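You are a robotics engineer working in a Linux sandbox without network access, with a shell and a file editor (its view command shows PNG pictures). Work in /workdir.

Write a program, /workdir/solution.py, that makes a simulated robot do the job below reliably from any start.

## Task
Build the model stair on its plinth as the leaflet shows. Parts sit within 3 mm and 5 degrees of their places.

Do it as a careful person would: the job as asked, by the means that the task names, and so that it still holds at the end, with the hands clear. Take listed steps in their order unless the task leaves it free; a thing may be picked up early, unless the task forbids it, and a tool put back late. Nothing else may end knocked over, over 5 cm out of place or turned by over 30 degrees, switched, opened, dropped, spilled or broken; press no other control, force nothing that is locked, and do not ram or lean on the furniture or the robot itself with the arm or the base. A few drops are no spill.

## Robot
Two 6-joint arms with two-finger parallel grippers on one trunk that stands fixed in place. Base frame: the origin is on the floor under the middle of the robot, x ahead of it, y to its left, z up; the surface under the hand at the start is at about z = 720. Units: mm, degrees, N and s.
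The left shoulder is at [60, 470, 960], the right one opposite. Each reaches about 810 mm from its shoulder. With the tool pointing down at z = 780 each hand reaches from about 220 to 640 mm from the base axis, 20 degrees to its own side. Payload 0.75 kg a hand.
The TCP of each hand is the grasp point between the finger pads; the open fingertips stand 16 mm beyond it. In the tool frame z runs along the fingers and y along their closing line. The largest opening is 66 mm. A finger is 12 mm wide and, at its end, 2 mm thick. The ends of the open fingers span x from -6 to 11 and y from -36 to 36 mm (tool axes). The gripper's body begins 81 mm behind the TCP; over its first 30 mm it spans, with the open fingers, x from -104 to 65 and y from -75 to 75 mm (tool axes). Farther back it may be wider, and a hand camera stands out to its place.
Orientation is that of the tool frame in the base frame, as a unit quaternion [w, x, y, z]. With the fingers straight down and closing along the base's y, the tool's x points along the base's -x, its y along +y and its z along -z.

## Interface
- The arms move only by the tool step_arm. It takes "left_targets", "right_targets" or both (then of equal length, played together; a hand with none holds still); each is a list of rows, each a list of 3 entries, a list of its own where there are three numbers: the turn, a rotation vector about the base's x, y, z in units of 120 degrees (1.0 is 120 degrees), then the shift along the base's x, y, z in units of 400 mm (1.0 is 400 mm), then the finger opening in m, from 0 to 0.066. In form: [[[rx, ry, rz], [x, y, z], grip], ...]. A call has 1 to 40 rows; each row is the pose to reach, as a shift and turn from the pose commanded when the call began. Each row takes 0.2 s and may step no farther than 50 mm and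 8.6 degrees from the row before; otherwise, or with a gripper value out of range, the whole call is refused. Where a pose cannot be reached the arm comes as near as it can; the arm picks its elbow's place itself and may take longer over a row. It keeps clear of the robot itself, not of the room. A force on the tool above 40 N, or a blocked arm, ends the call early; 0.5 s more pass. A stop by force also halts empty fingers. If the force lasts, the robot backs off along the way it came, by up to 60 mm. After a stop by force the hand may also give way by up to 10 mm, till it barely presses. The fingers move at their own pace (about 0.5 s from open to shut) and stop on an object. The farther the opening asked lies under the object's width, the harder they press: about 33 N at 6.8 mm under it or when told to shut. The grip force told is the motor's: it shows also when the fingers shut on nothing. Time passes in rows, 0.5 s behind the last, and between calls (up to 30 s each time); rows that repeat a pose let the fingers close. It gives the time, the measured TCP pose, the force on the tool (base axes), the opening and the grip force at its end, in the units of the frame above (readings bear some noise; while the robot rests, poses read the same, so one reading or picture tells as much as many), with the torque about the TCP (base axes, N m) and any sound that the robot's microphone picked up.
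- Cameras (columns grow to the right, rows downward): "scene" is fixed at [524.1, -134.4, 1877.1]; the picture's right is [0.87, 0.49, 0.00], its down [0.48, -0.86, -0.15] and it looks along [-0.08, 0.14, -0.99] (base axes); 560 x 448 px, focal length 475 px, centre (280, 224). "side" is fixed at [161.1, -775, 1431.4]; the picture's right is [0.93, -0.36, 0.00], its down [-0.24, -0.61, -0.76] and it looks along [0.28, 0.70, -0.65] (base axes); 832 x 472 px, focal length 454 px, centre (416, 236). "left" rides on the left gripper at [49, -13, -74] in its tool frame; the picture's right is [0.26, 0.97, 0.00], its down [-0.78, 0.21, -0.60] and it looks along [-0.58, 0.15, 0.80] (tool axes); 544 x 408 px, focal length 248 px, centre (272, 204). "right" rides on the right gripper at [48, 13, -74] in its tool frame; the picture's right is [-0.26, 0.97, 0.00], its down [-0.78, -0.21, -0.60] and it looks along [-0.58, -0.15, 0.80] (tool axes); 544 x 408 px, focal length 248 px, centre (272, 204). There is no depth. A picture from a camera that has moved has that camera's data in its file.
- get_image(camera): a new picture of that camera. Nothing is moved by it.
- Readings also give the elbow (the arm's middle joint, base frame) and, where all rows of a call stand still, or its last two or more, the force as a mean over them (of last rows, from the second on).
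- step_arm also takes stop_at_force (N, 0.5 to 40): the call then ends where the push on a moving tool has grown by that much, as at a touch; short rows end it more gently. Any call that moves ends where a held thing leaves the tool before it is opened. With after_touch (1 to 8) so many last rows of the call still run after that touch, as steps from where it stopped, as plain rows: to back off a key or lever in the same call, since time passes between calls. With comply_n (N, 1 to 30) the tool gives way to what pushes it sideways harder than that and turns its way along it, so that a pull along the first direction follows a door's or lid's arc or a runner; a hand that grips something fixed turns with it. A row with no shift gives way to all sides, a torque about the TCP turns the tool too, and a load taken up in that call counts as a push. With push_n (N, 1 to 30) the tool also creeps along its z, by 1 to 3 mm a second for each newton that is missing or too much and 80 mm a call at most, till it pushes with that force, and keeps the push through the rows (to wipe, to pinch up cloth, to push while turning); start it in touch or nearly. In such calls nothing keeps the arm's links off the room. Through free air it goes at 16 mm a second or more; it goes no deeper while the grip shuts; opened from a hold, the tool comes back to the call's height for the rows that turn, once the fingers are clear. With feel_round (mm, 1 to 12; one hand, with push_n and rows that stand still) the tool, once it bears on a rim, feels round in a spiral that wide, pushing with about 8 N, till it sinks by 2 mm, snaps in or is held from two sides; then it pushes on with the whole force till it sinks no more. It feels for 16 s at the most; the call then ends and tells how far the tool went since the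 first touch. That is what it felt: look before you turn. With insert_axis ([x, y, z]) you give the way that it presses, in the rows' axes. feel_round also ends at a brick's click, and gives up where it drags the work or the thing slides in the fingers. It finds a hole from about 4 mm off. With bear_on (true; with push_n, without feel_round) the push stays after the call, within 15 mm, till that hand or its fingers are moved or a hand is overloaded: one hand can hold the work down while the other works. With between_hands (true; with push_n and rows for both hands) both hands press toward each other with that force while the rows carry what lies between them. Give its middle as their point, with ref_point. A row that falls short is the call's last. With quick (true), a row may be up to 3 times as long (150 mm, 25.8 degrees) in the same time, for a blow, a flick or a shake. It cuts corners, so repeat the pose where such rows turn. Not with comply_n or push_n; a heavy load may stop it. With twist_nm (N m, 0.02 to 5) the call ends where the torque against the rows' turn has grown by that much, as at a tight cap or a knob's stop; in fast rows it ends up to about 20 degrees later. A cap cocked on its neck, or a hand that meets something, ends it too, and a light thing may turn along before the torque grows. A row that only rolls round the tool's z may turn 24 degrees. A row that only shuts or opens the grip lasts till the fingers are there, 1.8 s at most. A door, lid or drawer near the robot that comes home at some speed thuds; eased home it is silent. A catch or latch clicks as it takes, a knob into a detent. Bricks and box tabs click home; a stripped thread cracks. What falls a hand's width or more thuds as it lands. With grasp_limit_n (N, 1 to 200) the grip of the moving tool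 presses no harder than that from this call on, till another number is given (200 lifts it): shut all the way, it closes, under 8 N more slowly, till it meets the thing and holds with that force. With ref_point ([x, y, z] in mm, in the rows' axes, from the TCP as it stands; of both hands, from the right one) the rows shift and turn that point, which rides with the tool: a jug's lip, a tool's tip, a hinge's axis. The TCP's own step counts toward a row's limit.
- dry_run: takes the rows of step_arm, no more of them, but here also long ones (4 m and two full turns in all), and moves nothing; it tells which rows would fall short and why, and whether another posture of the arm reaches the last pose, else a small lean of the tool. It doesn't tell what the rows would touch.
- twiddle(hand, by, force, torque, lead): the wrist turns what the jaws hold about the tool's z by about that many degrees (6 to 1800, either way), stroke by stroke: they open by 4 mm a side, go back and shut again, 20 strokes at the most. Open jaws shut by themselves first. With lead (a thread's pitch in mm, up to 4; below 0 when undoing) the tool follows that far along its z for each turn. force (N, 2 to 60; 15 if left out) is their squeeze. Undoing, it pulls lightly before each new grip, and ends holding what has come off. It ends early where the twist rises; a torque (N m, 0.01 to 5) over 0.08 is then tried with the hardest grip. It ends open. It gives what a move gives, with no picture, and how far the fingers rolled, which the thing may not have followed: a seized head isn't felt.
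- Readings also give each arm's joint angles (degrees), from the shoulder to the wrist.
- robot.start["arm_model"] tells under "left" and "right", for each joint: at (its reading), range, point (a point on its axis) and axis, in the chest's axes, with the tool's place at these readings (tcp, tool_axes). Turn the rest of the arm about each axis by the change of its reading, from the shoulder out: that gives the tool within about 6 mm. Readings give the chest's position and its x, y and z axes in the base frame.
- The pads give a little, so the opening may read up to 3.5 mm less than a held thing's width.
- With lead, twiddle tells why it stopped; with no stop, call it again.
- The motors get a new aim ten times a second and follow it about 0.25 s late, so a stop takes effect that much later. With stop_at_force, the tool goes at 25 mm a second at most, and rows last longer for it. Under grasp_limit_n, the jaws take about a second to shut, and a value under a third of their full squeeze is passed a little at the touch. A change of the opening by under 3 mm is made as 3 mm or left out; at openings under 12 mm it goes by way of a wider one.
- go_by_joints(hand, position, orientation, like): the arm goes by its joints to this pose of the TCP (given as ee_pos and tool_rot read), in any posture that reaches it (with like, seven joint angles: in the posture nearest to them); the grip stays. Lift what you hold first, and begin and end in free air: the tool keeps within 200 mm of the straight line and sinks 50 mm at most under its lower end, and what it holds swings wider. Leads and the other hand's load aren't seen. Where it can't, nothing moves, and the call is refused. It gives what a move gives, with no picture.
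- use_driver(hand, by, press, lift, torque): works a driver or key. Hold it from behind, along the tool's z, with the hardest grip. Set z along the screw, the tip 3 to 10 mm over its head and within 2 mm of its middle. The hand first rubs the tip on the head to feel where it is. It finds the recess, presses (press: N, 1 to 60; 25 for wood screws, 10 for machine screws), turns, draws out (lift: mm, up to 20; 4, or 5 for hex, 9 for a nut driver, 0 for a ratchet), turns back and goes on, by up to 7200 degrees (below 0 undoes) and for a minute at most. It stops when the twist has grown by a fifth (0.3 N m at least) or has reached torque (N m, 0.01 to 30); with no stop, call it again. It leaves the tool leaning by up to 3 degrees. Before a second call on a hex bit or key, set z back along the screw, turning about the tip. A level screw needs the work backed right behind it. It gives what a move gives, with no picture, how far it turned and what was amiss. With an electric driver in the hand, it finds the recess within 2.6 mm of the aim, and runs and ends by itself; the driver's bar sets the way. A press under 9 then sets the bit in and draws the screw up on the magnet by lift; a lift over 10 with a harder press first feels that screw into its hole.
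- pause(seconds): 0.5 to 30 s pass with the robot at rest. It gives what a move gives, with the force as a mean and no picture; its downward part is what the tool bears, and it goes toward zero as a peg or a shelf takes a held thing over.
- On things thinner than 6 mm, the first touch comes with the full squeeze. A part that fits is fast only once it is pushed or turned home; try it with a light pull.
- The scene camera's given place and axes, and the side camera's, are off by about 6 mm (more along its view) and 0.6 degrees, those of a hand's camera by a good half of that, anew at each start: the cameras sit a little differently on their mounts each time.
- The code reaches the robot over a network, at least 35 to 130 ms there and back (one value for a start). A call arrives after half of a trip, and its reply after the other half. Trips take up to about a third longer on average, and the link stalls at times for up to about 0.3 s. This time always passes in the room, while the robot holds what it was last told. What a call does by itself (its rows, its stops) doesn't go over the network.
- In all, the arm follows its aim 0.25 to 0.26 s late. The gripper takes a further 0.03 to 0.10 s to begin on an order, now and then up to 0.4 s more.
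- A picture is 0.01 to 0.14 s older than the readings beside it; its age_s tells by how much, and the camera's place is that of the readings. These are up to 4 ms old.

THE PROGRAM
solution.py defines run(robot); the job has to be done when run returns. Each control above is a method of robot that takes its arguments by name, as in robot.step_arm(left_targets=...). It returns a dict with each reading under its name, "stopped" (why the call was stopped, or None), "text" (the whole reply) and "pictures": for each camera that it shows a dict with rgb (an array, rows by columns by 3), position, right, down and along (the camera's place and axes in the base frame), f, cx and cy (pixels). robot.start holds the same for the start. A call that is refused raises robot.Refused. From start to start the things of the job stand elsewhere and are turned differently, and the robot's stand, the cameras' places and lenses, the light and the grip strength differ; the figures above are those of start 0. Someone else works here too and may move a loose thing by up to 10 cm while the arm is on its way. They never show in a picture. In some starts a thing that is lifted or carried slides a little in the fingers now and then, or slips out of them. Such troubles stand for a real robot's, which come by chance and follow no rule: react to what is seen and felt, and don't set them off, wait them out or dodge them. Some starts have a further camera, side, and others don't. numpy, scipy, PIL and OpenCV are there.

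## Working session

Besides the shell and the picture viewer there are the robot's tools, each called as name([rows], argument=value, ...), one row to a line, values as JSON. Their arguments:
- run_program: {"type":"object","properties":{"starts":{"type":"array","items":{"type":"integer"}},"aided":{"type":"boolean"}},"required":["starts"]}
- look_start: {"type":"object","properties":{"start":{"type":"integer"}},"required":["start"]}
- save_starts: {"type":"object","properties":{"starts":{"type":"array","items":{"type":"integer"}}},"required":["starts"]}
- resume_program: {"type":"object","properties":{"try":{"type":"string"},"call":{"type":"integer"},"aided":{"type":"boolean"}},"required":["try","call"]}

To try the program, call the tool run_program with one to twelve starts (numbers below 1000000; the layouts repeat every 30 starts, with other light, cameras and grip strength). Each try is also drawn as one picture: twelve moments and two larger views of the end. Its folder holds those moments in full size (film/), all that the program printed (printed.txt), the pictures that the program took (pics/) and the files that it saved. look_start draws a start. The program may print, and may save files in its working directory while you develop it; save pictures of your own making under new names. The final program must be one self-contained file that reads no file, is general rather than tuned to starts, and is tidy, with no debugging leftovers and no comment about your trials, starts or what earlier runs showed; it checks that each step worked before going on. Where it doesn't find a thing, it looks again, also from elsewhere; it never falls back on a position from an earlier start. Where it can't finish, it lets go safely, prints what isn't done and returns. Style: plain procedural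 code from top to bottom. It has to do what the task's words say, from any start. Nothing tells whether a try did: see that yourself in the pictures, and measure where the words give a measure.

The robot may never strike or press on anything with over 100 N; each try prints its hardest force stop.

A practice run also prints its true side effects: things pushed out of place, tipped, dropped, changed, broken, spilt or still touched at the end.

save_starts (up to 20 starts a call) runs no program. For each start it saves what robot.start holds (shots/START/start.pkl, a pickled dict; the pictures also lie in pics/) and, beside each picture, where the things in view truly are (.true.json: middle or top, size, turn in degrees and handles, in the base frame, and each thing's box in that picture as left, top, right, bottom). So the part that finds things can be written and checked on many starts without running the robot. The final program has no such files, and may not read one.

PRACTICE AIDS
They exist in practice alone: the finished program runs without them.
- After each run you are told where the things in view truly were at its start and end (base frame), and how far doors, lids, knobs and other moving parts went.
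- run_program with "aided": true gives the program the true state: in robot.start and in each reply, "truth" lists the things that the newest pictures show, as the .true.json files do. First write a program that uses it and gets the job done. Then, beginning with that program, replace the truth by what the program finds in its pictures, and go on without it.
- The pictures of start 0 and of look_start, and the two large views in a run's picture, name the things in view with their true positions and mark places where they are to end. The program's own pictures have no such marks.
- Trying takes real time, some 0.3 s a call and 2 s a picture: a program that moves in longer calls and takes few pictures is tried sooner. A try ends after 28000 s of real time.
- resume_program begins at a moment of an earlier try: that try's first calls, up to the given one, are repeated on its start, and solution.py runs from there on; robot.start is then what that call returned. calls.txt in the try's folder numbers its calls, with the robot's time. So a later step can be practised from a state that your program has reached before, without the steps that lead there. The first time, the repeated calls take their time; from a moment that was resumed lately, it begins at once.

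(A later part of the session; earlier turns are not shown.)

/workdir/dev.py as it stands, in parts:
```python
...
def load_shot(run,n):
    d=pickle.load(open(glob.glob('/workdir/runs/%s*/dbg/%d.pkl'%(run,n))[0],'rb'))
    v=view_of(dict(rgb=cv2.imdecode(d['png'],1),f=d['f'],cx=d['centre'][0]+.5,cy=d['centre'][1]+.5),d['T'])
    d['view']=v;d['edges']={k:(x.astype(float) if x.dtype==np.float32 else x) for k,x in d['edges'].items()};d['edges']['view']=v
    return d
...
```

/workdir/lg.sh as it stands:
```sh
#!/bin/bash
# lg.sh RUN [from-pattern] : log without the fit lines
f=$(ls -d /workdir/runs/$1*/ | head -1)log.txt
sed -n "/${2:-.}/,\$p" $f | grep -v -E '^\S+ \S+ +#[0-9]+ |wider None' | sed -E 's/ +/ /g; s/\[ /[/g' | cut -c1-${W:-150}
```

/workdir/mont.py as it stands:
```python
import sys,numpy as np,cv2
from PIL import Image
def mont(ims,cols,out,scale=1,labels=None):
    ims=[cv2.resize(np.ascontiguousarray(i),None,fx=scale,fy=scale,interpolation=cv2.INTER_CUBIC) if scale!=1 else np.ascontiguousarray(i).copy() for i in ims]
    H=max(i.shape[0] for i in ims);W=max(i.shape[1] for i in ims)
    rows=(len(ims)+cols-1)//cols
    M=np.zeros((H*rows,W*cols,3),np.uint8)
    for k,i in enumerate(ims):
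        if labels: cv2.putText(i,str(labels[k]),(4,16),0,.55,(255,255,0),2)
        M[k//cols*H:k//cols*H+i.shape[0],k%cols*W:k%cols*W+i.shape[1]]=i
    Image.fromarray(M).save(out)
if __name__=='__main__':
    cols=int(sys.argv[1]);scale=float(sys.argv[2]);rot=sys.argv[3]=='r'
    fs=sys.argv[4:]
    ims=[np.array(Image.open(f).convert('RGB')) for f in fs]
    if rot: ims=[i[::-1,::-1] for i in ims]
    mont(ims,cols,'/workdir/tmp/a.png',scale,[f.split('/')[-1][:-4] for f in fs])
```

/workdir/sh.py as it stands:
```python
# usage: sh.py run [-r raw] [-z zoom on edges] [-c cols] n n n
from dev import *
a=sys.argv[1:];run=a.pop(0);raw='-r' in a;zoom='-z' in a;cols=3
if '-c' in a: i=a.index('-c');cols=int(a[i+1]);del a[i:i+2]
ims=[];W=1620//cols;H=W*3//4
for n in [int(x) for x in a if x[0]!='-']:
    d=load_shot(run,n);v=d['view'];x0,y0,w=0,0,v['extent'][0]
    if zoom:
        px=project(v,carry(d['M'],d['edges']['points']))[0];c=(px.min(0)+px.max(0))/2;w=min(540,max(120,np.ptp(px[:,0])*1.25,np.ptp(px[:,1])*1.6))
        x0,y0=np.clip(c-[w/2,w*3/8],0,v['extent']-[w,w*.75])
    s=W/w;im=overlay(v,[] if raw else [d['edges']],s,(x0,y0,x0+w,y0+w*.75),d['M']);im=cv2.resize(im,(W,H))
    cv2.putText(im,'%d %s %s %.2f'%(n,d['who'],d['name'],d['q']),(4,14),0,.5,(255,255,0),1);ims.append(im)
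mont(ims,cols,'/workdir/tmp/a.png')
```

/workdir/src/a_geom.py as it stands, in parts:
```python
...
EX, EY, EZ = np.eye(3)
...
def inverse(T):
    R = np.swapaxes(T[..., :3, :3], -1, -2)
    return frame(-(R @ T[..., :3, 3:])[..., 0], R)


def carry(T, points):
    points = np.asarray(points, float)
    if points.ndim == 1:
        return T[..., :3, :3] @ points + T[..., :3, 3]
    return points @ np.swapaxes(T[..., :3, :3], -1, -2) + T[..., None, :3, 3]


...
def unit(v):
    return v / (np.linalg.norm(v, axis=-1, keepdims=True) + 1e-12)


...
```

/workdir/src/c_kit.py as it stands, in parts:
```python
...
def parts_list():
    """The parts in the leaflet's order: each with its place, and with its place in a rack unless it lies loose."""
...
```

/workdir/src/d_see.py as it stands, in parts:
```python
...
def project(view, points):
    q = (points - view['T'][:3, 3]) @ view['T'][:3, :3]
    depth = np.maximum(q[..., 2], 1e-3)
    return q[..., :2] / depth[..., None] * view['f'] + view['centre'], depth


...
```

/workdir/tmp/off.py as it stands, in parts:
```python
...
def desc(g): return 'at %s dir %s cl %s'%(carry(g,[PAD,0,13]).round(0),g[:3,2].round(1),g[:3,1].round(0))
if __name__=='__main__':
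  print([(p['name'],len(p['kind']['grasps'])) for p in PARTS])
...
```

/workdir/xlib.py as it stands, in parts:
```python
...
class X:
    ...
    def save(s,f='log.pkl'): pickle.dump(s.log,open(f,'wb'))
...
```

```bash
cd /workdir && W=190 ./lg.sh 023 | grep -v -E "travel|posts|seen|steer|wider| at \[[-0-9. ]*\]$|closed|STATE"
```

```text
[249 504|4] inspect tread 1 [0.56 0.56 0.31 0.18 0.05]
[249 504|6] PLAN tread 1 15.82 left at [-55. 1. -0.] dir [-0. 0. -1.] cl [0. 1. 0.] -> right at [21. -0. 3.] dir [-0.2 0. 1. ] cl [0. -1. 0.] -> left at [-57. 1. -0.] dir [0.3 0. -0.9] cl [0
[262 532|14] in hand 0.74 [-0.57 -0.2 0.67 -0.02 -0.59 -1.15] 49.4
[262 532|16] PLAN tread 1 14.78 left at [-56. 1. 0.] dir [-0. -0. -1.] cl [0. 1. -0.] -> right at [21. -0. 3.] dir [-0.2 0. 1. ] cl [0. -1. 0.] -> left at [-57. 1. -0.] dir [0.3 0. -0.9] cl 
[277 565|27] in hand 0.86 [-0.32 0.28 0.2 -0.24 -0.78 0.22] 52.0
[278 571|31] PLAN tread 1 8.98 right at [21. 0. 3.] dir [-0.2 0. 1. ] cl [-0. -1. 0.] -> left at [-57. 1. -0.] dir [0.3 0. -0.9] cl [0. 1. 0.]
[293 602|44] in hand 0.66 [-0.16 -0.18 1.4 0.35 -0.08 0.36] 49.3
[294 608|48] PLAN tread 1 1.01 left at [-58. 1. 1.] dir [0.3 0. -0.9] cl [-0. 1. 0.]
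[305 630|58] lower 9.86 -> 1.65 off [0.15 0.03 1.6 -0.18 0.02 0.25] aside [0. 0.]
[307 632|60] lower 1.65 -> 0.24 off [0. -0.23 -0.03 -0.33 -0.26 0.16] aside [0. 0.]
[311 638|62] PUT tread 1 0.77 [-0.26 -0.05 -0.23 -0.18 -0.05 0.11]
[313 644|65] inspect tread 2 [0.48 0.47 0.47 0.25 0.05]
[313 644|67] PLAN tread 2 15.67 left at [-57. 1. -0.] dir [-0.2 0. -1. ] cl [0. 1. 0.] -> right at [21. -0. 3.] dir [-0.2 0. 1. ] cl [0. -1. 0.] -> left at [-57. 1. -0.] dir [0.9 0. -0.5] cl
[323 664|73] in hand 0.7 [-1.34 -0.3 0.08 0.06 -0.59 -0.65] 49.3
[323 664|74] PLAN tread 2 14.59 left at [-59. 1. -0.] dir [-0.2 0. -1. ] cl [0. 1. -0.] -> right at [21. -0. 3.] dir [-0.2 0. 1. ] cl [0. -1. 0.] -> left at [-57. 1. -0.] dir [0.9 0. -0.5] c
[335 690|85] in hand 0.88 [-0.68 0.29 -0.33 -0.24 -0.74 0.42] 52.0
[336 696|88] PLAN tread 2 8.79 right at [21. 0. 3.] dir [-0.2 0. 1. ] cl [-0. -1. 0.] -> left at [-57. 1. -0.] dir [0.9 0. -0.5] cl [-0. -1. -0.]
[350 726|100] in hand 0.69 [-2.27 0.15 0.84 0.45 0.07 0.1 ] 49.3
[351 732|104] PLAN tread 2 1.15 left at [-57. 1. 2.] dir [0.9 -0. -0.5] cl [-0. -1. 0.]
[367 761|121] lower 11.87 -> 5.62 off [0.54 0.45 5.62 0.05 -0.01 -0.02] aside [0. 0.]
[370 764|124] lower 5.62 -> 0.19 off [0.47 0.31 0.12 0.14 -0.15 -0.09] aside [0. 0.]
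[375 771|127] PUT tread 2 0.78 [0.41 0.24 0.11 0.1 -0.08 -0.08]
[379 789|133] inspect tread 3 [0.49 0.48 0.46 0.23 0.05]
[379 789|135] PLAN tread 3 9.93 left at [57. 1. -0.] dir [-0. 0. -1.] cl [0. 1. 0.] -> right at [-57. 1. -0.] dir [0.9 0. -0.5] cl [-0. -1. -0.]
[389 810|140] in hand 0.72 [0.54 -0.3 0.68 -0.11 -0.09 0.1 ] 49.3
[389 810|142] PLAN tread 3 8.85 left at [58. 1. 0.] dir [-0. -0. -1.] cl [-0. 1. -0.] -> right at [-57. 1. -0.] dir [0.9 0. -0.5] cl [-0. -1. -0.]
[404 840|153] in hand 0.82 [-1.05 0.28 0.44 -0.04 -0.36 -0.07] 49.3
[405 846|156] PLAN tread 3 1.12 right at [-57. 1. 1.] dir [0.9 0. -0.5] cl [0. -1. -0.]
[422 881|174] lower 9.44 -> 2.88 off [0.3 0.22 2.84 0.02 0.05 0.05] aside [0. 0.]
[425 884|177] lower 2.88 -> 0.39 off [0.79 0.21 0.18 0.84 -0.55 -0.45] aside [0. 0.]
[430 891|181] PUT tread 3 0.72 [-0.45 0.44 0.23 0.82 -0.14 -0.34]
[433 903|185] inspect tread 4 [0.51 0.3 0.16 0.06 0.05]
[433 903|186] PLAN tread 4 13.65 left at [57. 1. -0.] dir [-0. 0. -1.] cl [0. 1. 0.] -> right at [-57. 1. -0.] dir [0.6 0. -0.8] cl [-0. -1. -0.]
[444 930|193] in hand 0.73 [-0.64 -0.24 -0.07 0.11 -0.72 -0.04] 49.3
[444 930|193] PLAN tread 4 12.65 left at [57. 1. -1.] dir [-0. 0. -1.] cl [0. 1. 0.] -> right at [-57. 1. -0.] dir [0.6 0. -0.8] cl [-0. -1. -0.]
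[458 957|202] in hand 0.72 [-0.55 0.19 -0.6 -0.32 0.08 0.05] 49.3
[459 963|204] PLAN tread 4 6.31 right at [-56. 1. -0.] dir [0.6 0. -0.8] cl [0. -1. -0.]
[476 995|220] lower 4.73 -> 0.67 off [-1.07 0.99 0.29 -0.09 -0.49 0.12] aside [0. 0.]
[481 1002|224] PUT tread 4 0.68 [0.15 0.01 0.19 0.55 0.06 -0.77]
[482 1007|226] PLAN short post 6.8 right at [0. 2. 13.] dir [0. 0.8 -0.6] cl [1. 0. 0.] -> left at [0. -2. 64.] dir [0. -0.9 -0.5] cl [-1. -0. 0.]
[493 1032|232] in hand 0.65 [-0.21 0.05 0.08 0.32 -0.08 0.56] 18.8
[493 1032|233] PLAN short post 5.99 right at [-0. 2. 13.] dir [0. 0.8 -0.6] cl [1. 0. 0.] -> left at [0. -2. 64.] dir [0. -0.9 -0.5] cl [-1. -0. 0.]
[508 1064|245] in hand 0.55 [1.23 0.01 0.34 0.1 -0.82 0.4 ] 18.8
[509 1070|248] PLAN short post 0.02 left at [0. -1. 63.] dir [-0. -0.9 -0.5] cl [-1. -0. 0.]
[522 1096|261] lower 19.36 -> 16.25 off [0.59 -0.71 16.25 -0.01 0.56 0.38] aside [0. 0.]
[523 1099|262] lower 16.25 -> 16.38 off [0.43 -1.49 16.38 -0.14 0.16 0.2 ] aside [0. 0.]
[524 1101|263] lower 16.38 -> 16.08 off [-0.01 -1.26 16.08 -0.21 0.15 0.02] aside [-0.01 0.04]
[527 1103|266] lower 16.08 -> 10.09 off [-0.48 0.12 10.09 0.19 -0.02 -0.17] aside [-0.2 -0.08]
[530 1107|268] lower 10.09 -> 4.64 off [-0.07 0.09 4.64 0.12 0.09 -0.09] aside [-0.2 -0.08]
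[533 1110|271] lower 4.64 -> -1.53 off [-0.32 0.22 -1.53 0.17 0.02 -0.14] aside [-0.2 -0.08]
[538 1117|274] PUT short post 0.55 [0.06 -0.33 -1.28 0.26 -0.23 0.01]
[539 1125|276] PLAN tall post 0.19 right at [2. 0. 64.] dir [0.8 0. -0.6] cl [0. -1. 0.]
[551 1153|284] in hand 0.68 [-0.72 0.1 0.12 0. 0.17 -0.15] 19.2
[551 1153|284] PLAN tall post 0.02 right at [2. 0. 64.] dir [0.8 -0. -0.6] cl [-0. -1. -0.]
[564 1175|296] lower 19.01 -> 16.98 off [2.38 0.09 16.98 0.01 -0.48 0.17] aside [0. 0.]
[565 1178|297] lower 16.98 -> 16.65 off [1.48 -0.52 16.65 0.04 -0.41 0.23] aside [0. 0.]
[566 1180|297] lower 16.65 -> 16.8 off [1.42 0.02 16.8 0.33 -0.06 -0.4 ] aside [0.02 -0.23]
[569 1182|299] lower 16.8 -> 17.0 off [2.22 0.75 17. -0.13 -0.36 0.4 ] aside [0.2 -0.01]
[570 1184|300] lower 17.0 -> 15.11 off [-1.23 -0.74 15.11 0.19 0.12 -0.17] aside [-0.24 -0.11]
[571 1186|301] lower 15.11 -> 19.13 off [-0.62 -0.51 19.13 -0.18 0.25 -0.22] aside [0.57 -0.13]
[574 1188|302] lower 19.13 -> 18.04 off [0.51 1.46 18.04 0.23 -0. -0.24] aside [-0.04 0.1 ]
[575 1191|303] lower 18.04 -> 15.85 off [0.12 0.04 15.85 0.04 -0.11 0. ] aside [-0.35 0.13]
[576 1193|304] lower 15.85 -> 13.91 off [-0.52 -0.85 13.91 -0.37 0.1 0.06] aside [-0.66 -0.76]
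[577 1194|305] lower 13.91 -> 10.99 off [-0.76 -1.03 10.99 -0.11 0.01 0.05] aside [-0.66 -0.76]
[580 1196|307] lower 10.99 -> 7.44 off [-0.19 -0.1 7.44 -0.07 0.03 0.23] aside [-0.66 -0.76]
[583 1199|309] lower 7.44 -> 4.01 off [-0.33 -0.08 4.01 -0.08 0.07 0.27] aside [-0.66 -0.76]
[584 1202|309] lower 4.01 -> 0.91 off [-0.97 -0.74 0.91 -0.03 0.13 -0.03] aside [-0.66 -0.76]
[587 1204|311] lower 0.91 -> 0.56 off [-0.22 -0.13 0.56 -0.52 0.23 0.41] aside [-0.66 -0.76]
[592 1211|314] PUT tall post 0.76 [-0.4 0.01 0.42 -0.04 0. 0.36]
[593 1216|316] PLAN spindle 1 2.16 left at [1. -1. 58.] dir [0.7 -0.6 -0.5] cl [-1. -1. -0.]
[604 1247|326] in hand 0.35 [0.32 0. -0.42 0. -0.03 -0. ] 9.3
[604 1247|327] PLAN spindle 1 0.02 left at [1. -1. 57.] dir [0.7 -0.6 -0.5] cl [-1. -1. -0.]
[613 1265|337] lower 22.44 -> 15.31 off [0.19 -0.78 15.31 -0.08 0.04 -0.11] aside [0. 0.]
[615 1268|339] lower 15.31 -> 10.55 off [0.96 -0.46 10.55 0. -0.28 -0.04] aside [0. 0.]
[617 1270|342] lower 10.55 -> 8.12 off [1.34 -0.1 8.12 -0.16 -0.33 0.07] aside [0. 0.]
[618 1273|344] lower 8.12 -> 5.5 off [0.62 -0.6 5.5 -0.07 -0.13 0.06] aside [0. 0.]
[620 1275|347] lower 5.5 -> 0.24 off [0.1 0.21 0.24 -0.18 -0.11 -0.02] aside [0. 0.]
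[624 1281|350] PUT spindle 1 0.42 [0.03 0.07 0.21 0. 0.05 -0. ]
[624 1281|351] PLAN spindle 2 1.81 right at [0. -1. 78.] dir [0.4 -0.7 -0.5] cl [-1. -0. 0.]
[637 1312|360] in hand 0.4 [0.04 0.09 -0.32 -0.05 0.2 -0.08] 8.6
[637 1312|361] PLAN spindle 2 0.76 right at [1. -1. 77.] dir [0.4 -0.7 -0.5] cl [-1. -0. -0.]
[650 1339|376] lower 26.35 -> 20.01 off [0.44 -0.53 20.01 -0.33 -0.02 0.08] aside [0. 0.]
[653 1342|378] lower 20.01 -> 11.48 off [-0.61 0.42 11.48 -0.29 0.1 0. ] aside [0. 0.]
[656 1346|382] lower 11.48 -> 4.06 off [0.14 1.1 4.06 0.01 0.09 0.04] aside [0. 0.]
[659 1349|386] lower 4.06 -> 1.78 off [0.78 1.73 1.78 0.1 0.36 -0.04] aside [0. 0.]
[660 1352|389] lower 1.78 -> 1.06 off [0.6 1.12 1.06 0.38 -0.04 0.06] aside [0. 0.]
[665 1359|392] PUT spindle 2 0.57 [-0.14 -0.08 0.63 0.09 -0.1 0. ]
[666 1366|395] PLAN spindle 3 0.59 right at [0. -1. 58.] dir [0.4 -0.7 -0.5] cl [-1. -0. -0.]
[678 1389|402] in hand 0.35 [-0.44 -0. 0.11 0. -0.16 -0. ] 9.4
[678 1389|402] PLAN spindle 3 0.02 right at [0. -1. 58.] dir [0.4 -0.8 -0.5] cl [-1. -0. -0.]
[690 1413|416] lower 23.42 -> 18.71 off [0.92 0.44 18.71 -0.32 -0.06 0.08] aside [0. 0.]
[693 1417|420] lower 18.71 -> 13.78 off [1.14 0.35 13.78 -0.77 0.31 0.11] aside [0. 0.]
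[696 1420|425] lower 13.78 -> 9.24 off [-0.23 0.08 9.23 -0.55 1.18 -0.14] aside [0. 0.]
[699 1425|430] lower 9.24 -> 3.22 off [0.18 -0.05 3.22 -0.22 0.18 -0.08] aside [0. 0.]
[702 1428|433] lower 3.22 -> 2.62 off [0.91 0.15 2.62 -0.34 0.41 -0.16] aside [0. 0.]
[703 1432|436] lower 2.62 -> 2.07 off [1.46 0.28 2.07 -0.19 -0.35 0.34] aside [0. 0.]
[704 1434|437] lower 2.07 -> 2.04 off [1.07 0.18 2.04 -0.15 -0.43 0.07] aside [-0.22 0.23]
[707 1435|440] lower 2.04 -> 2.37 off [0.34 0.18 2.37 -0.47 0.78 0.01] aside [0.35 -0.34]
[708 1439|443] lower 2.37 -> 1.64 off [0.65 -0.38 1.64 0.24 -0.1 -0.23] aside [0.24 -0.06]
[713 1445|446] PUT spindle 3 0.61 [-0.45 0.23 0.32 -0.12 0.06 -0. ]
[714 1450|448] PLAN spindle 4 0.07 right at [0. 1. 36.] dir [0.4 0.7 -0.5] cl [1. -0. -0.]
[726 1479|457] in hand 0.63 [0.88 -0.1 0.12 0.06 -0.05 0.09] 10.3
[726 1479|457] PLAN spindle 4 0.02 right at [0. 0. 35.] dir [0.4 0.7 -0.5] cl [1. -1. 0.]
[739 1512|473] lower 23.67 -> 16.52 off [1.01 0.99 16.52 -0.18 -0.32 -0.04] aside [0. 0.]
[742 1515|476] lower 16.52 -> 7.94 off [0.45 0.56 7.94 -0.18 0.11 0.1 ] aside [0. 0.]
[745 1518|480] lower 7.94 -> 2.03 off [1.05 0.88 2.03 0.05 -0.18 -0.21] aside [0. 0.]
[748 1521|484] lower 2.03 -> 2.19 off [1.18 0.9 2.19 0.02 -0.3 -0.12] aside [0. 0.]
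[749 1524|486] lower 2.19 -> 1.75 off [0.02 -0.46 1.75 0.18 -0.07 -0.24] aside [0. 0.]
[754 1530|489] PUT spindle 4 0.67 [0.16 -0.05 0.65 -0.02 -0.18 0. ]
```

View /workdir/runs/023_start0/film.png

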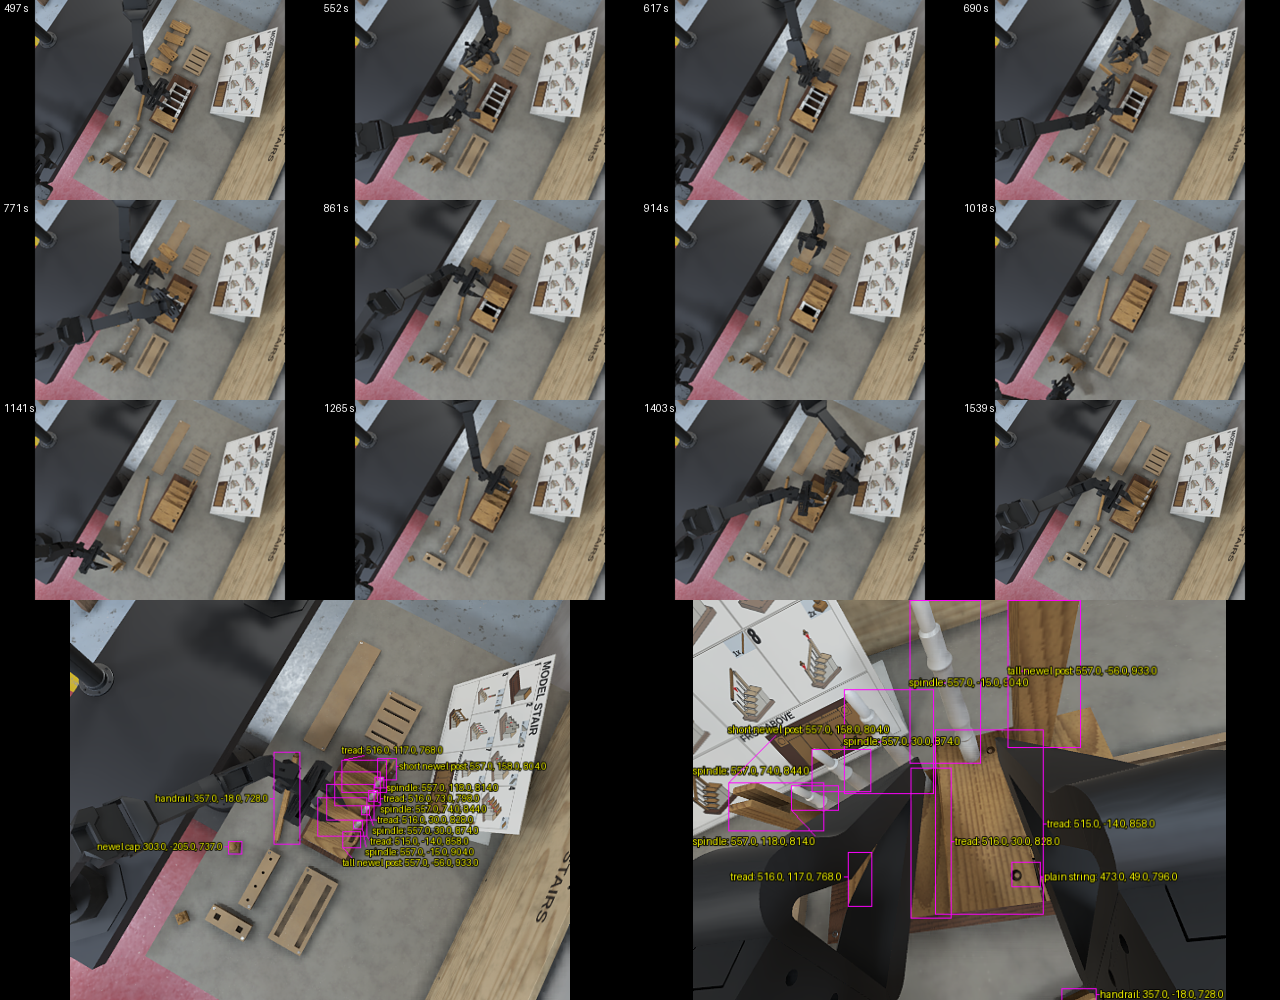

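```bash
cd /workdir && grep -E "#[0-9]+ " runs/023*/log.txt | awk '{print $3,$4,$5,$6,$8,$10}' | grep -E "post|spindle" | awk '{printf "%s %s %s%s %s | ", $1,substr($2,1,1),$3,$4,$6}' | cut -c1-6000; grep -E "STATE" runs/023*/log.txt
```

```text
#150 r shortpost 0.74 | #152 r shortpost 0.74 | #154 r shortpost 0.65 | #156 l shortpost 0.6 | #158 l shortpost 0.6 | #160 l shortpost 0.52 | #163 l shortpost 0.56 | #164 r shortpost 0.49 | #167 l shortpost 0.53 | #168 r shortpost 0.49 | #171 l shortpost 0.53 | #172 r shortpost 0.49 | #175 l shortpost 0.55 | #176 r shortpost 0.57 | #179 l shortpost 0.56 | #180 r shortpost 0.55 | #183 l shortpost 0.5 | #184 r shortpost 0.54 | #187 l shortpost 0.54 | #188 r shortpost 0.56 | #190 r tallpost 0.74 | #192 r tallpost 0.66 | #194 r tallpost 0.68 | #197 r tallpost 0.67 | #198 l tallpost 0.79 | #201 r tallpost 0.66 | #202 l tallpost 0.76 | #205 r tallpost 0.66 | #206 l tallpost 0.73 | #209 r tallpost 0.66 | #210 l tallpost 0.74 | #213 r tallpost 0.67 | #214 l tallpost 0.75 | #217 r tallpost 0.69 | #218 l tallpost 0.75 | #221 r tallpost 0.7 | #222 l tallpost 0.76 | #225 r tallpost 0.7 | #226 l tallpost 0.74 | #229 r tallpost 0.8 | #230 l tallpost 0.74 | #232 l spindle1 0.52 | #234 l spindle1 0.43 | #236 l spindle1 0.34 | #238 l spindle1 0.35 | #240 l spindle1 0.33 | #242 l spindle1 0.34 | #244 l spindle1 0.36 | #246 l spindle1 0.35 | #248 l spindle1 0.35 | #250 l spindle1 0.42 | #252 r spindle2 0.46 | #254 r spindle2 0.33 | #256 r spindle2 0.4 | #259 r spindle2 0.65 | #260 l spindle2 0.62 | #263 r spindle2 0.59 | #264 l spindle2 0.5 | #267 r spindle2 0.59 | #268 l spindle2 0.52 | #271 r spindle2 0.64 | #272 l spindle2 0.6 | #275 r spindle2 0.66 | #276 l spindle2 0.58 | #279 r spindle2 0.63 | #280 l spindle2 0.55 | #283 r spindle2 0.6 | #284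 l spindle2 0.55 | #286 r spindle3 0.32 | #288 r spindle3 0.42 | #290 r spindle3 0.33 | #293 r spindle3 0.41 | #294 l spindle3 0.56 | #297 r spindle3 0.39 | #298 l spindle3 0.54 | #301 r spindle3 0.43 | #302 l spindle3 0.58 | #305 r spindle3 0.37 | #306 l spindle3 0.56 | #309 r spindle3 0.4 | #310 l spindle3 0.55 | #313 r spindle3 0.43 | #314 l spindle3 0.66 | #317 r spindle3 0.36 | #318 l spindle3 0.65 | #321 r spindle3 0.39 | #322 l spindle3 0.65 | #325 r spindle3 0.48 | #326 l spindle3 0.69 | #328 r spindle4 0.58 | #330 r spindle4 0.55 | #332 r spindle4 0.62 | #335 r spindle4 0.19 | #336 l spindle4 0.68 | #339 r spindle4 0.28 | #340 l spindle4 0.77 | #343 r spindle4 0.32 | #344 l spindle4 0.8 | #347 r spindle4 0.36 | #348 l spindle4 0.78 | #351 r spindle4 0.39 | #352 l spindle4 0.77 | #355 r spindle4 0.39 | #356 l spindle4 0.77 | #359 r spindle4 0.44 | #360 l spindle4 0.74 | 
[246 0|1] STATE tread 1 call 246
[311 638|62] STATE tread 2 call 311
[376 777|128] STATE tread 3 call 376
[431 897|182] STATE tread 4 call 431
[482 1007|225] STATE short post call 482
[539 1125|276] STATE tall post call 539
[593 1216|315] STATE spindle 1 call 593
[624 1281|350] STATE spindle 2 call 624
[666 1366|394] STATE spindle 3 call 666
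[714 1450|447] STATE spindle 4 call 714
[755 1539|491] STATE handrail call 755
```

```bash
cd /workdir && OMP_NUM_THREADS=1 python3 sh.py 023 -z -c 3 164 163 198 236 254 259 260 294 335 
```

```text
(no output)
```

View /workdir/tmp/a.png

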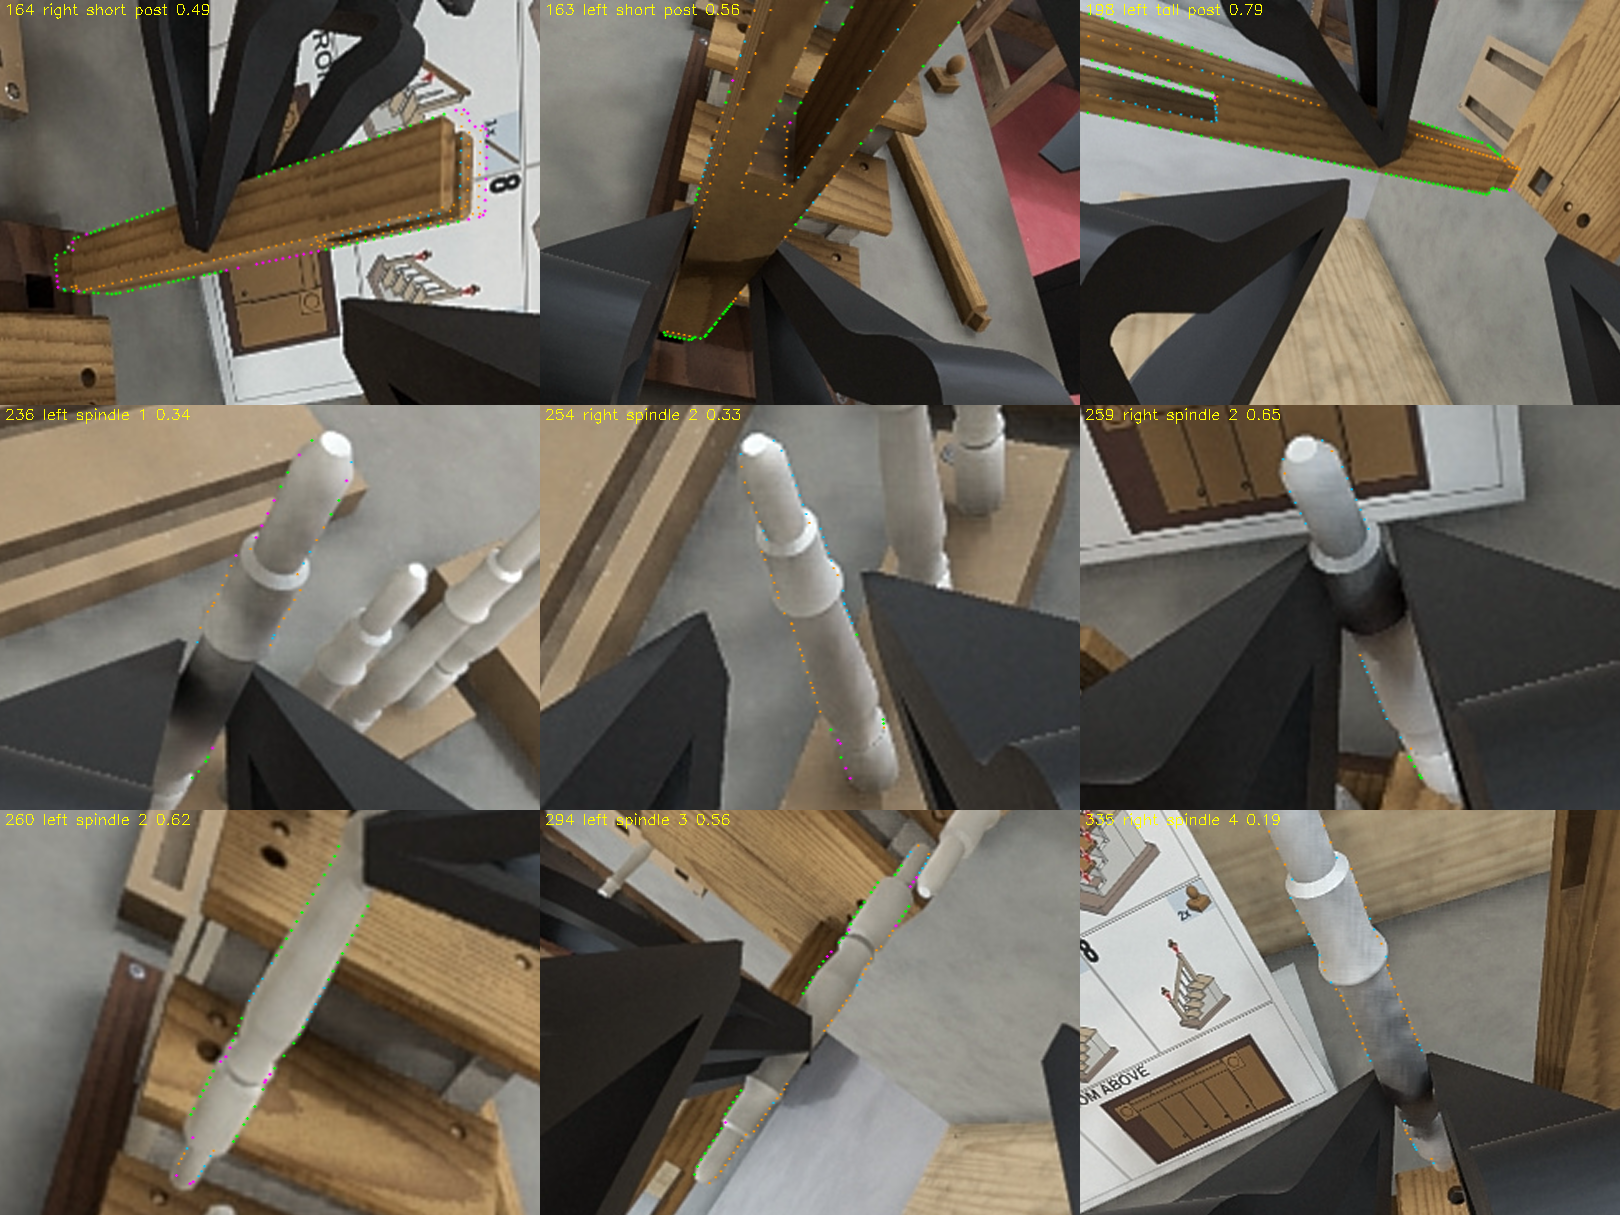

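```bash
cd /workdir && python3 - <<'E'
import json,glob
seen={}
for f in glob.glob('shots/*/pics/*.true.json'):
    for t in json.load(open(f))['things']:
        seen.setdefault(t['name'],t)
for k,t in seen.items(): print(t)
E
OMP_NUM_THREADS=1 python3 sh.py 023 -z -c 2 164 188 230 202 
```

```text
{'name': 'plain string', 'centre': [615.0, -310.0, 790.0], 'size': [176.0, 14.0, 129.0], 'yaw': -90.0, 'tilt': 0, 'foot_top_z': [726.0, 855.0], 'box': [442, 131, 458, 174]}
{'name': 'bored string', 'centre': [675.0, -310.0, 790.0], 'size': [176.0, 14.0, 129.0], 'yaw': -90.0, 'tilt': 0, 'foot_top_z': [726.0, 855.0], 'box': [420, 128, 437, 170]}
{'name': 'riser', 'centre': [615.0, 322.0, 739.0], 'size': [6.0, 79.0, 30.0], 'yaw': -90.0, 'tilt': 0, 'foot_top_z': [724.0, 754.0], 'box': [345, 327, 385, 346]}
{'name': 'tread', 'centre': [454.0, 394.0, 732.0], 'size': [53.0, 114.0, 8.0], 'yaw': -85.0, 'tilt': 0, 'foot_top_z': [728.0, 736.0], 'box': [401, 369, 470, 402]}
{'name': 'spindle', 'centre': [505.0, -235.0, 786.0], 'size': [12.0, 12.0, 124.0], 'yaw': -90.0, 'tilt': 0, 'foot_top_z': [724.0, 848.0], 'box': [479, 164, 485, 202]}
{'name': 'handrail', 'centre': [528.0, -53.0, 728.0], 'size': [260.0, 16.0, 17.0], 'yaw': -89.0, 'tilt': 0, 'foot_top_z': [720.0, 737.0], 'box': [440, 213, 469, 277]}
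{'name': 'short newel post', 'centre': [457.0, -430.0, 804.0], 'size': [20.0, 20.0, 156.0], 'yaw': -90.0, 'tilt': 0, 'foot_top_z': [726.0, 882.0], 'box': [509, 125, 519, 171]}
```

View /workdir/tmp/a.png

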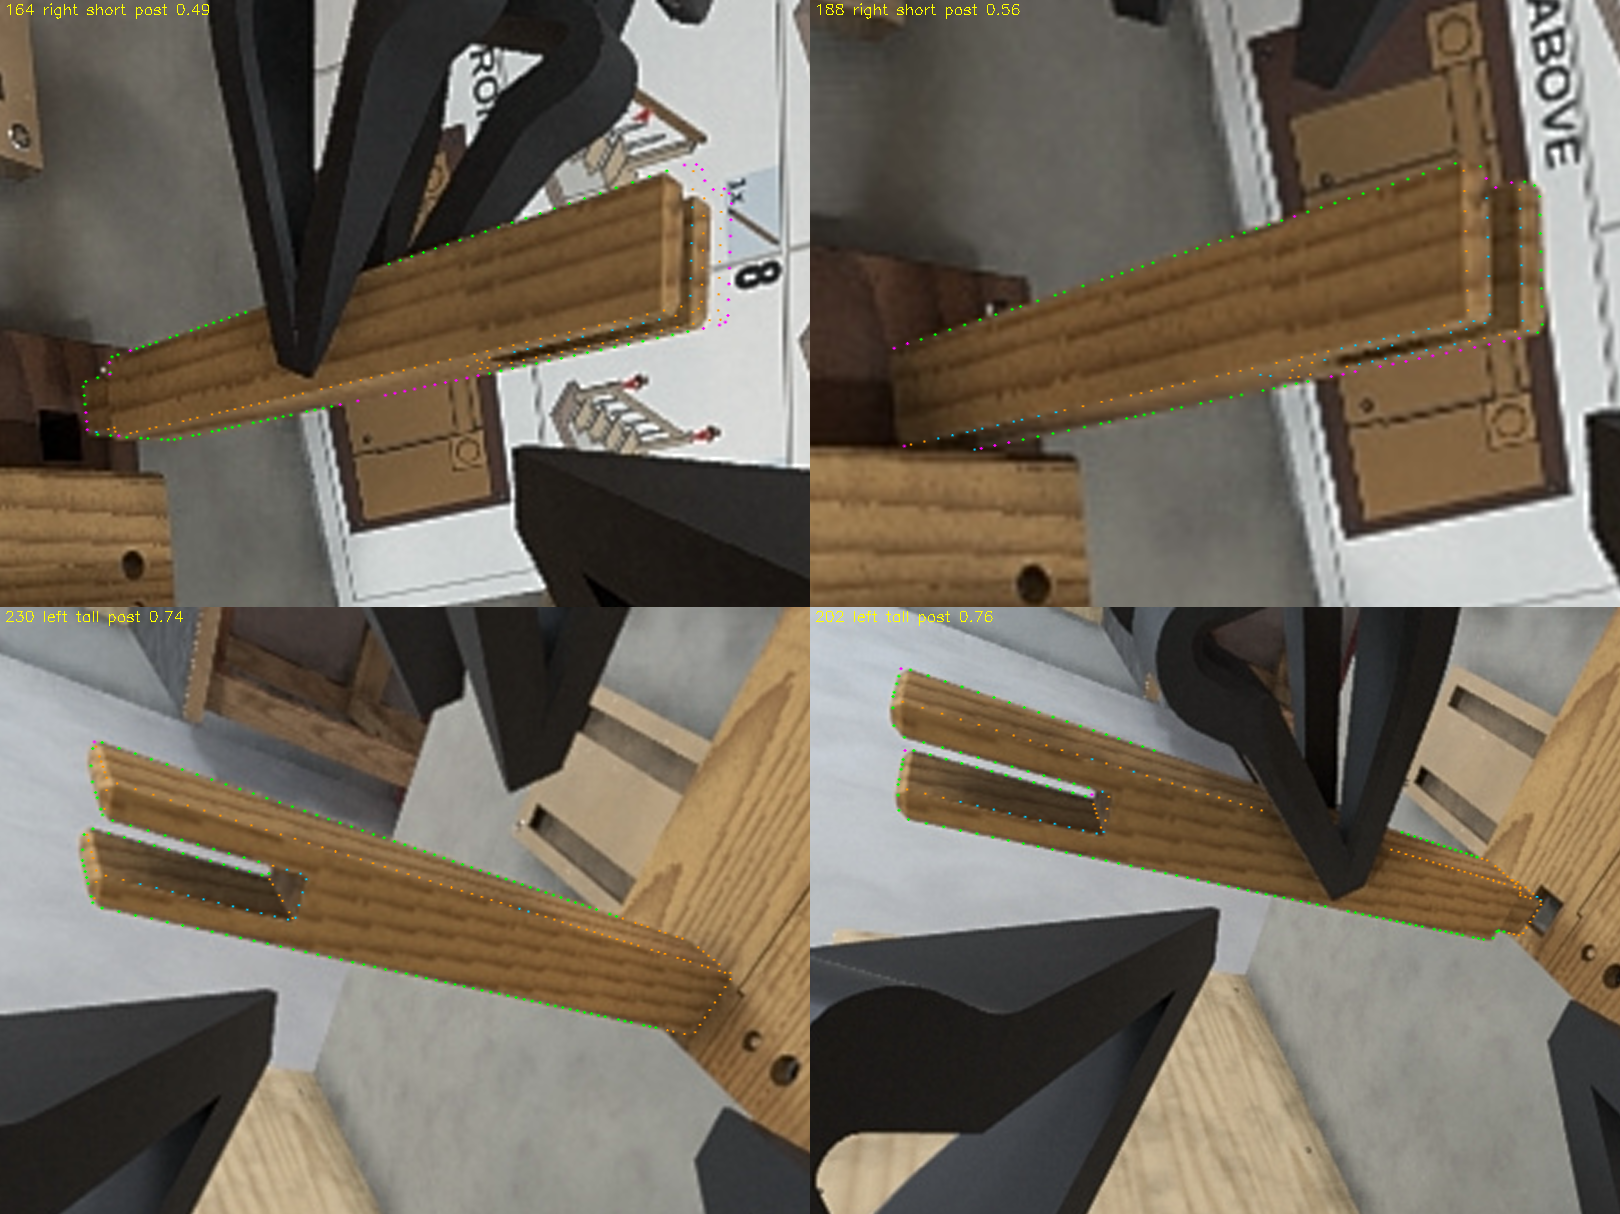

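```bash
cd /workdir && OMP_NUM_THREADS=1 python3 sh.py 023 -z -c 3 150 154 156 187 340 360 326 284 328
```

```text
(no output)
```

View /workdir/tmp/a.png

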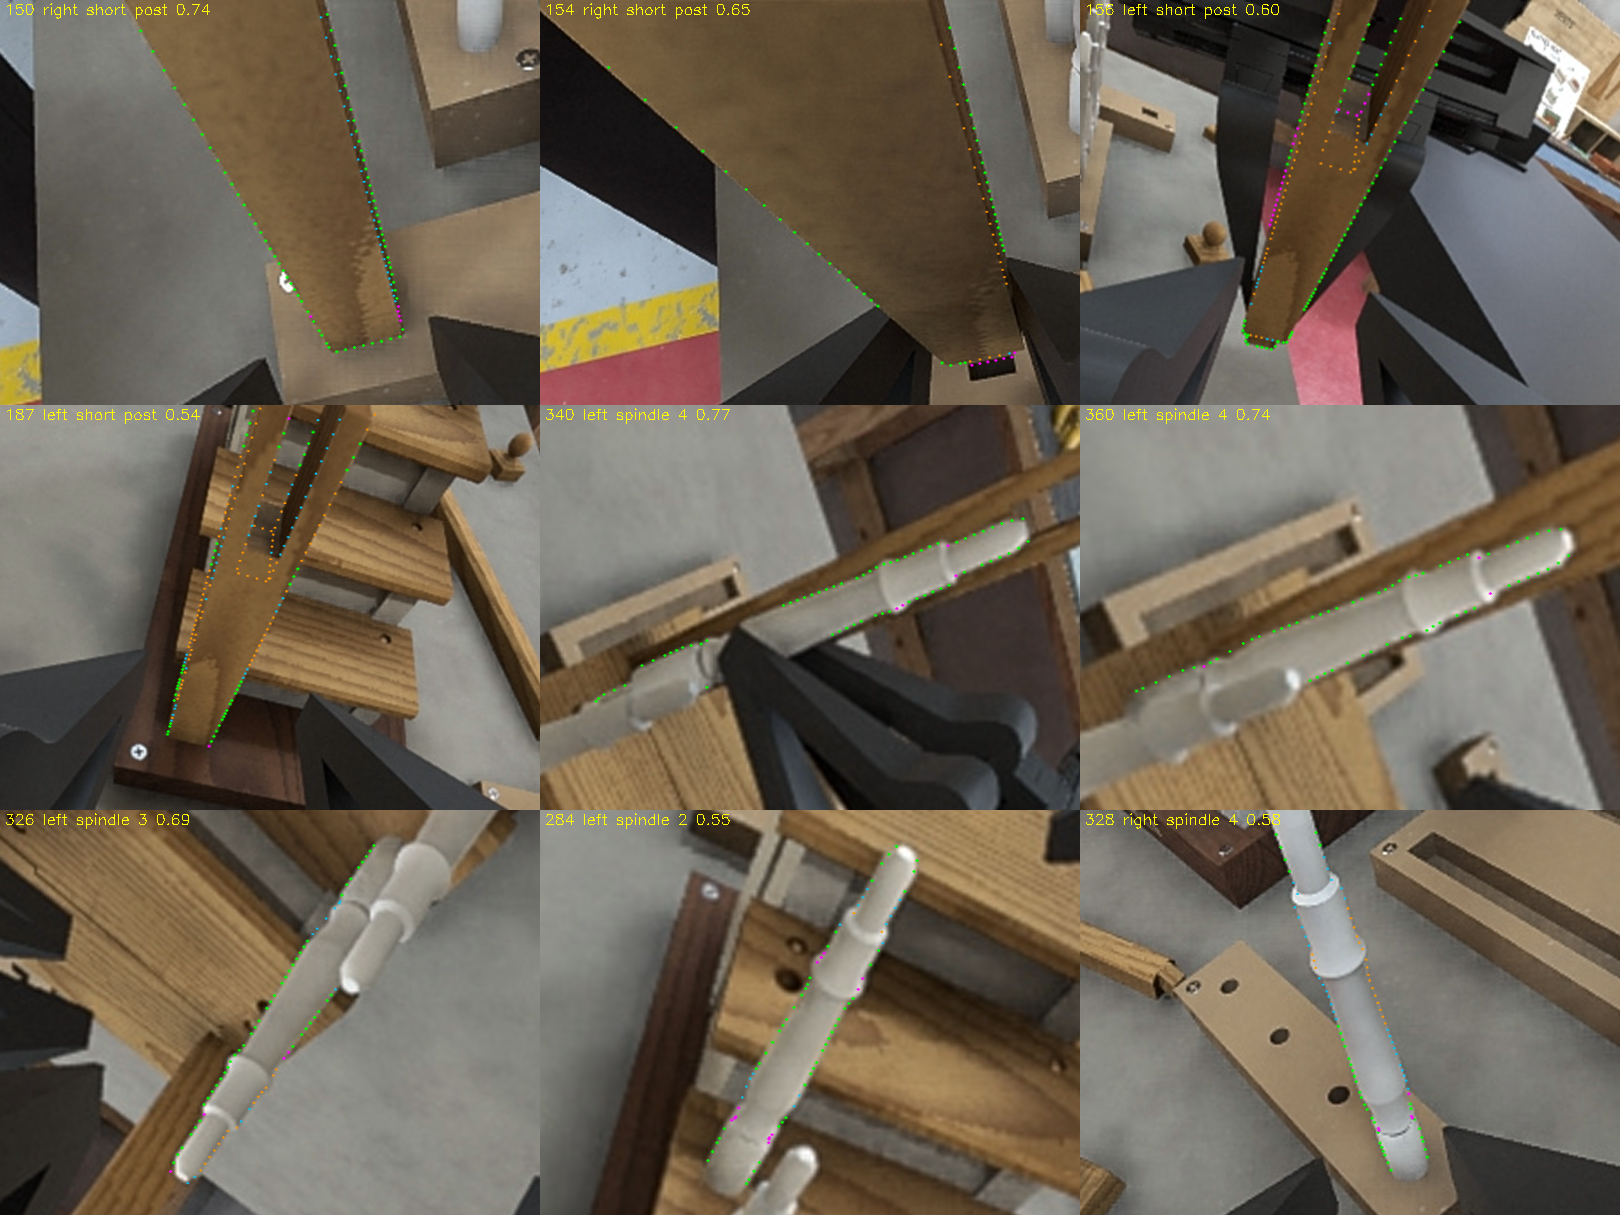

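```bash
cd /workdir && cat > tmp/unw.py <<'E'
import sys;sys.path.insert(0,'/workdir')
from dev import *
P={p['name']:p for p in parts_list()}
def unw(d,T,o,u,v,ur,vr,s=8):
    U,V=np.meshgrid(np.arange(*ur,1/s),np.arange(*vr,1/s))
    pts=carry(T,(np.array(o)+U[...,None]*u+V[...,None]*v).reshape(-1,3)).reshape(U.shape+(3,))
    im=cv2.remap(d['view']['rgb'],project(d['view'],pts)[0].astype(np.float32),None,cv2.INTER_CUBIC)
    for z in range(int(np.ceil(ur[0]/10)*10),int(ur[1]),10):
        x=int((z-ur[0])*s);cv2.line(im,(x,0),(x,10),(255,255,0),1);cv2.putText(im,str(z),(x+2,20),0,.4,(255,255,0),1)
    return im
if __name__=='__main__':
  ims=[]
  for n in (340,360,260,284,268,298):
    d=load_shot('023',n);T=d['poses'][d['name']][0];T=d['M']@T
    e=carry(inverse(T),d['view']['T'][:3,3]);v=unit(np.cross(EZ,e))
    im=unw(d,T,(0,0,0),EZ,v,(-25,110),(-9,9),10)
    for z,r in [(-20, 2), (-17, 3), (0, 3), (0, 6), (17, 6), (21, 4.9), (27, 5.4), (35, 6.1), (68, 4.4), (73, 5),(76, 4.5), (87, 4.3), (87, 3.1), (100, 2.9), (104, 1.9)]:
        for sg in (1,-1): cv2.circle(im,(int((z+25)*10),int((sg*r+9)*10)),2,(255,0,0),-1)
    ims.append(im)
  d=load_shot('023',187);ims.append(unw(d,P['short post']['place'],(0,9.9,0),EZ,EX,(10,145),(-12,12),10))
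  d=load_shot('023',188);ims.append(unw(d,P['short post']['place'],(0,-9.9,0),EZ,EX,(10,145),(-12,12),10))
  d=load_shot('023',230);ims.append(unw(d,P['tall post']['place'],(0,9.9,0),EZ,EX,(25,160),(-12,12),10))
  Image.fromarray(np.vstack(ims)).save('tmp/a.png')
E
OMP_NUM_THREADS=1 python3 tmp/unw.py
```

```text
(no output)
```

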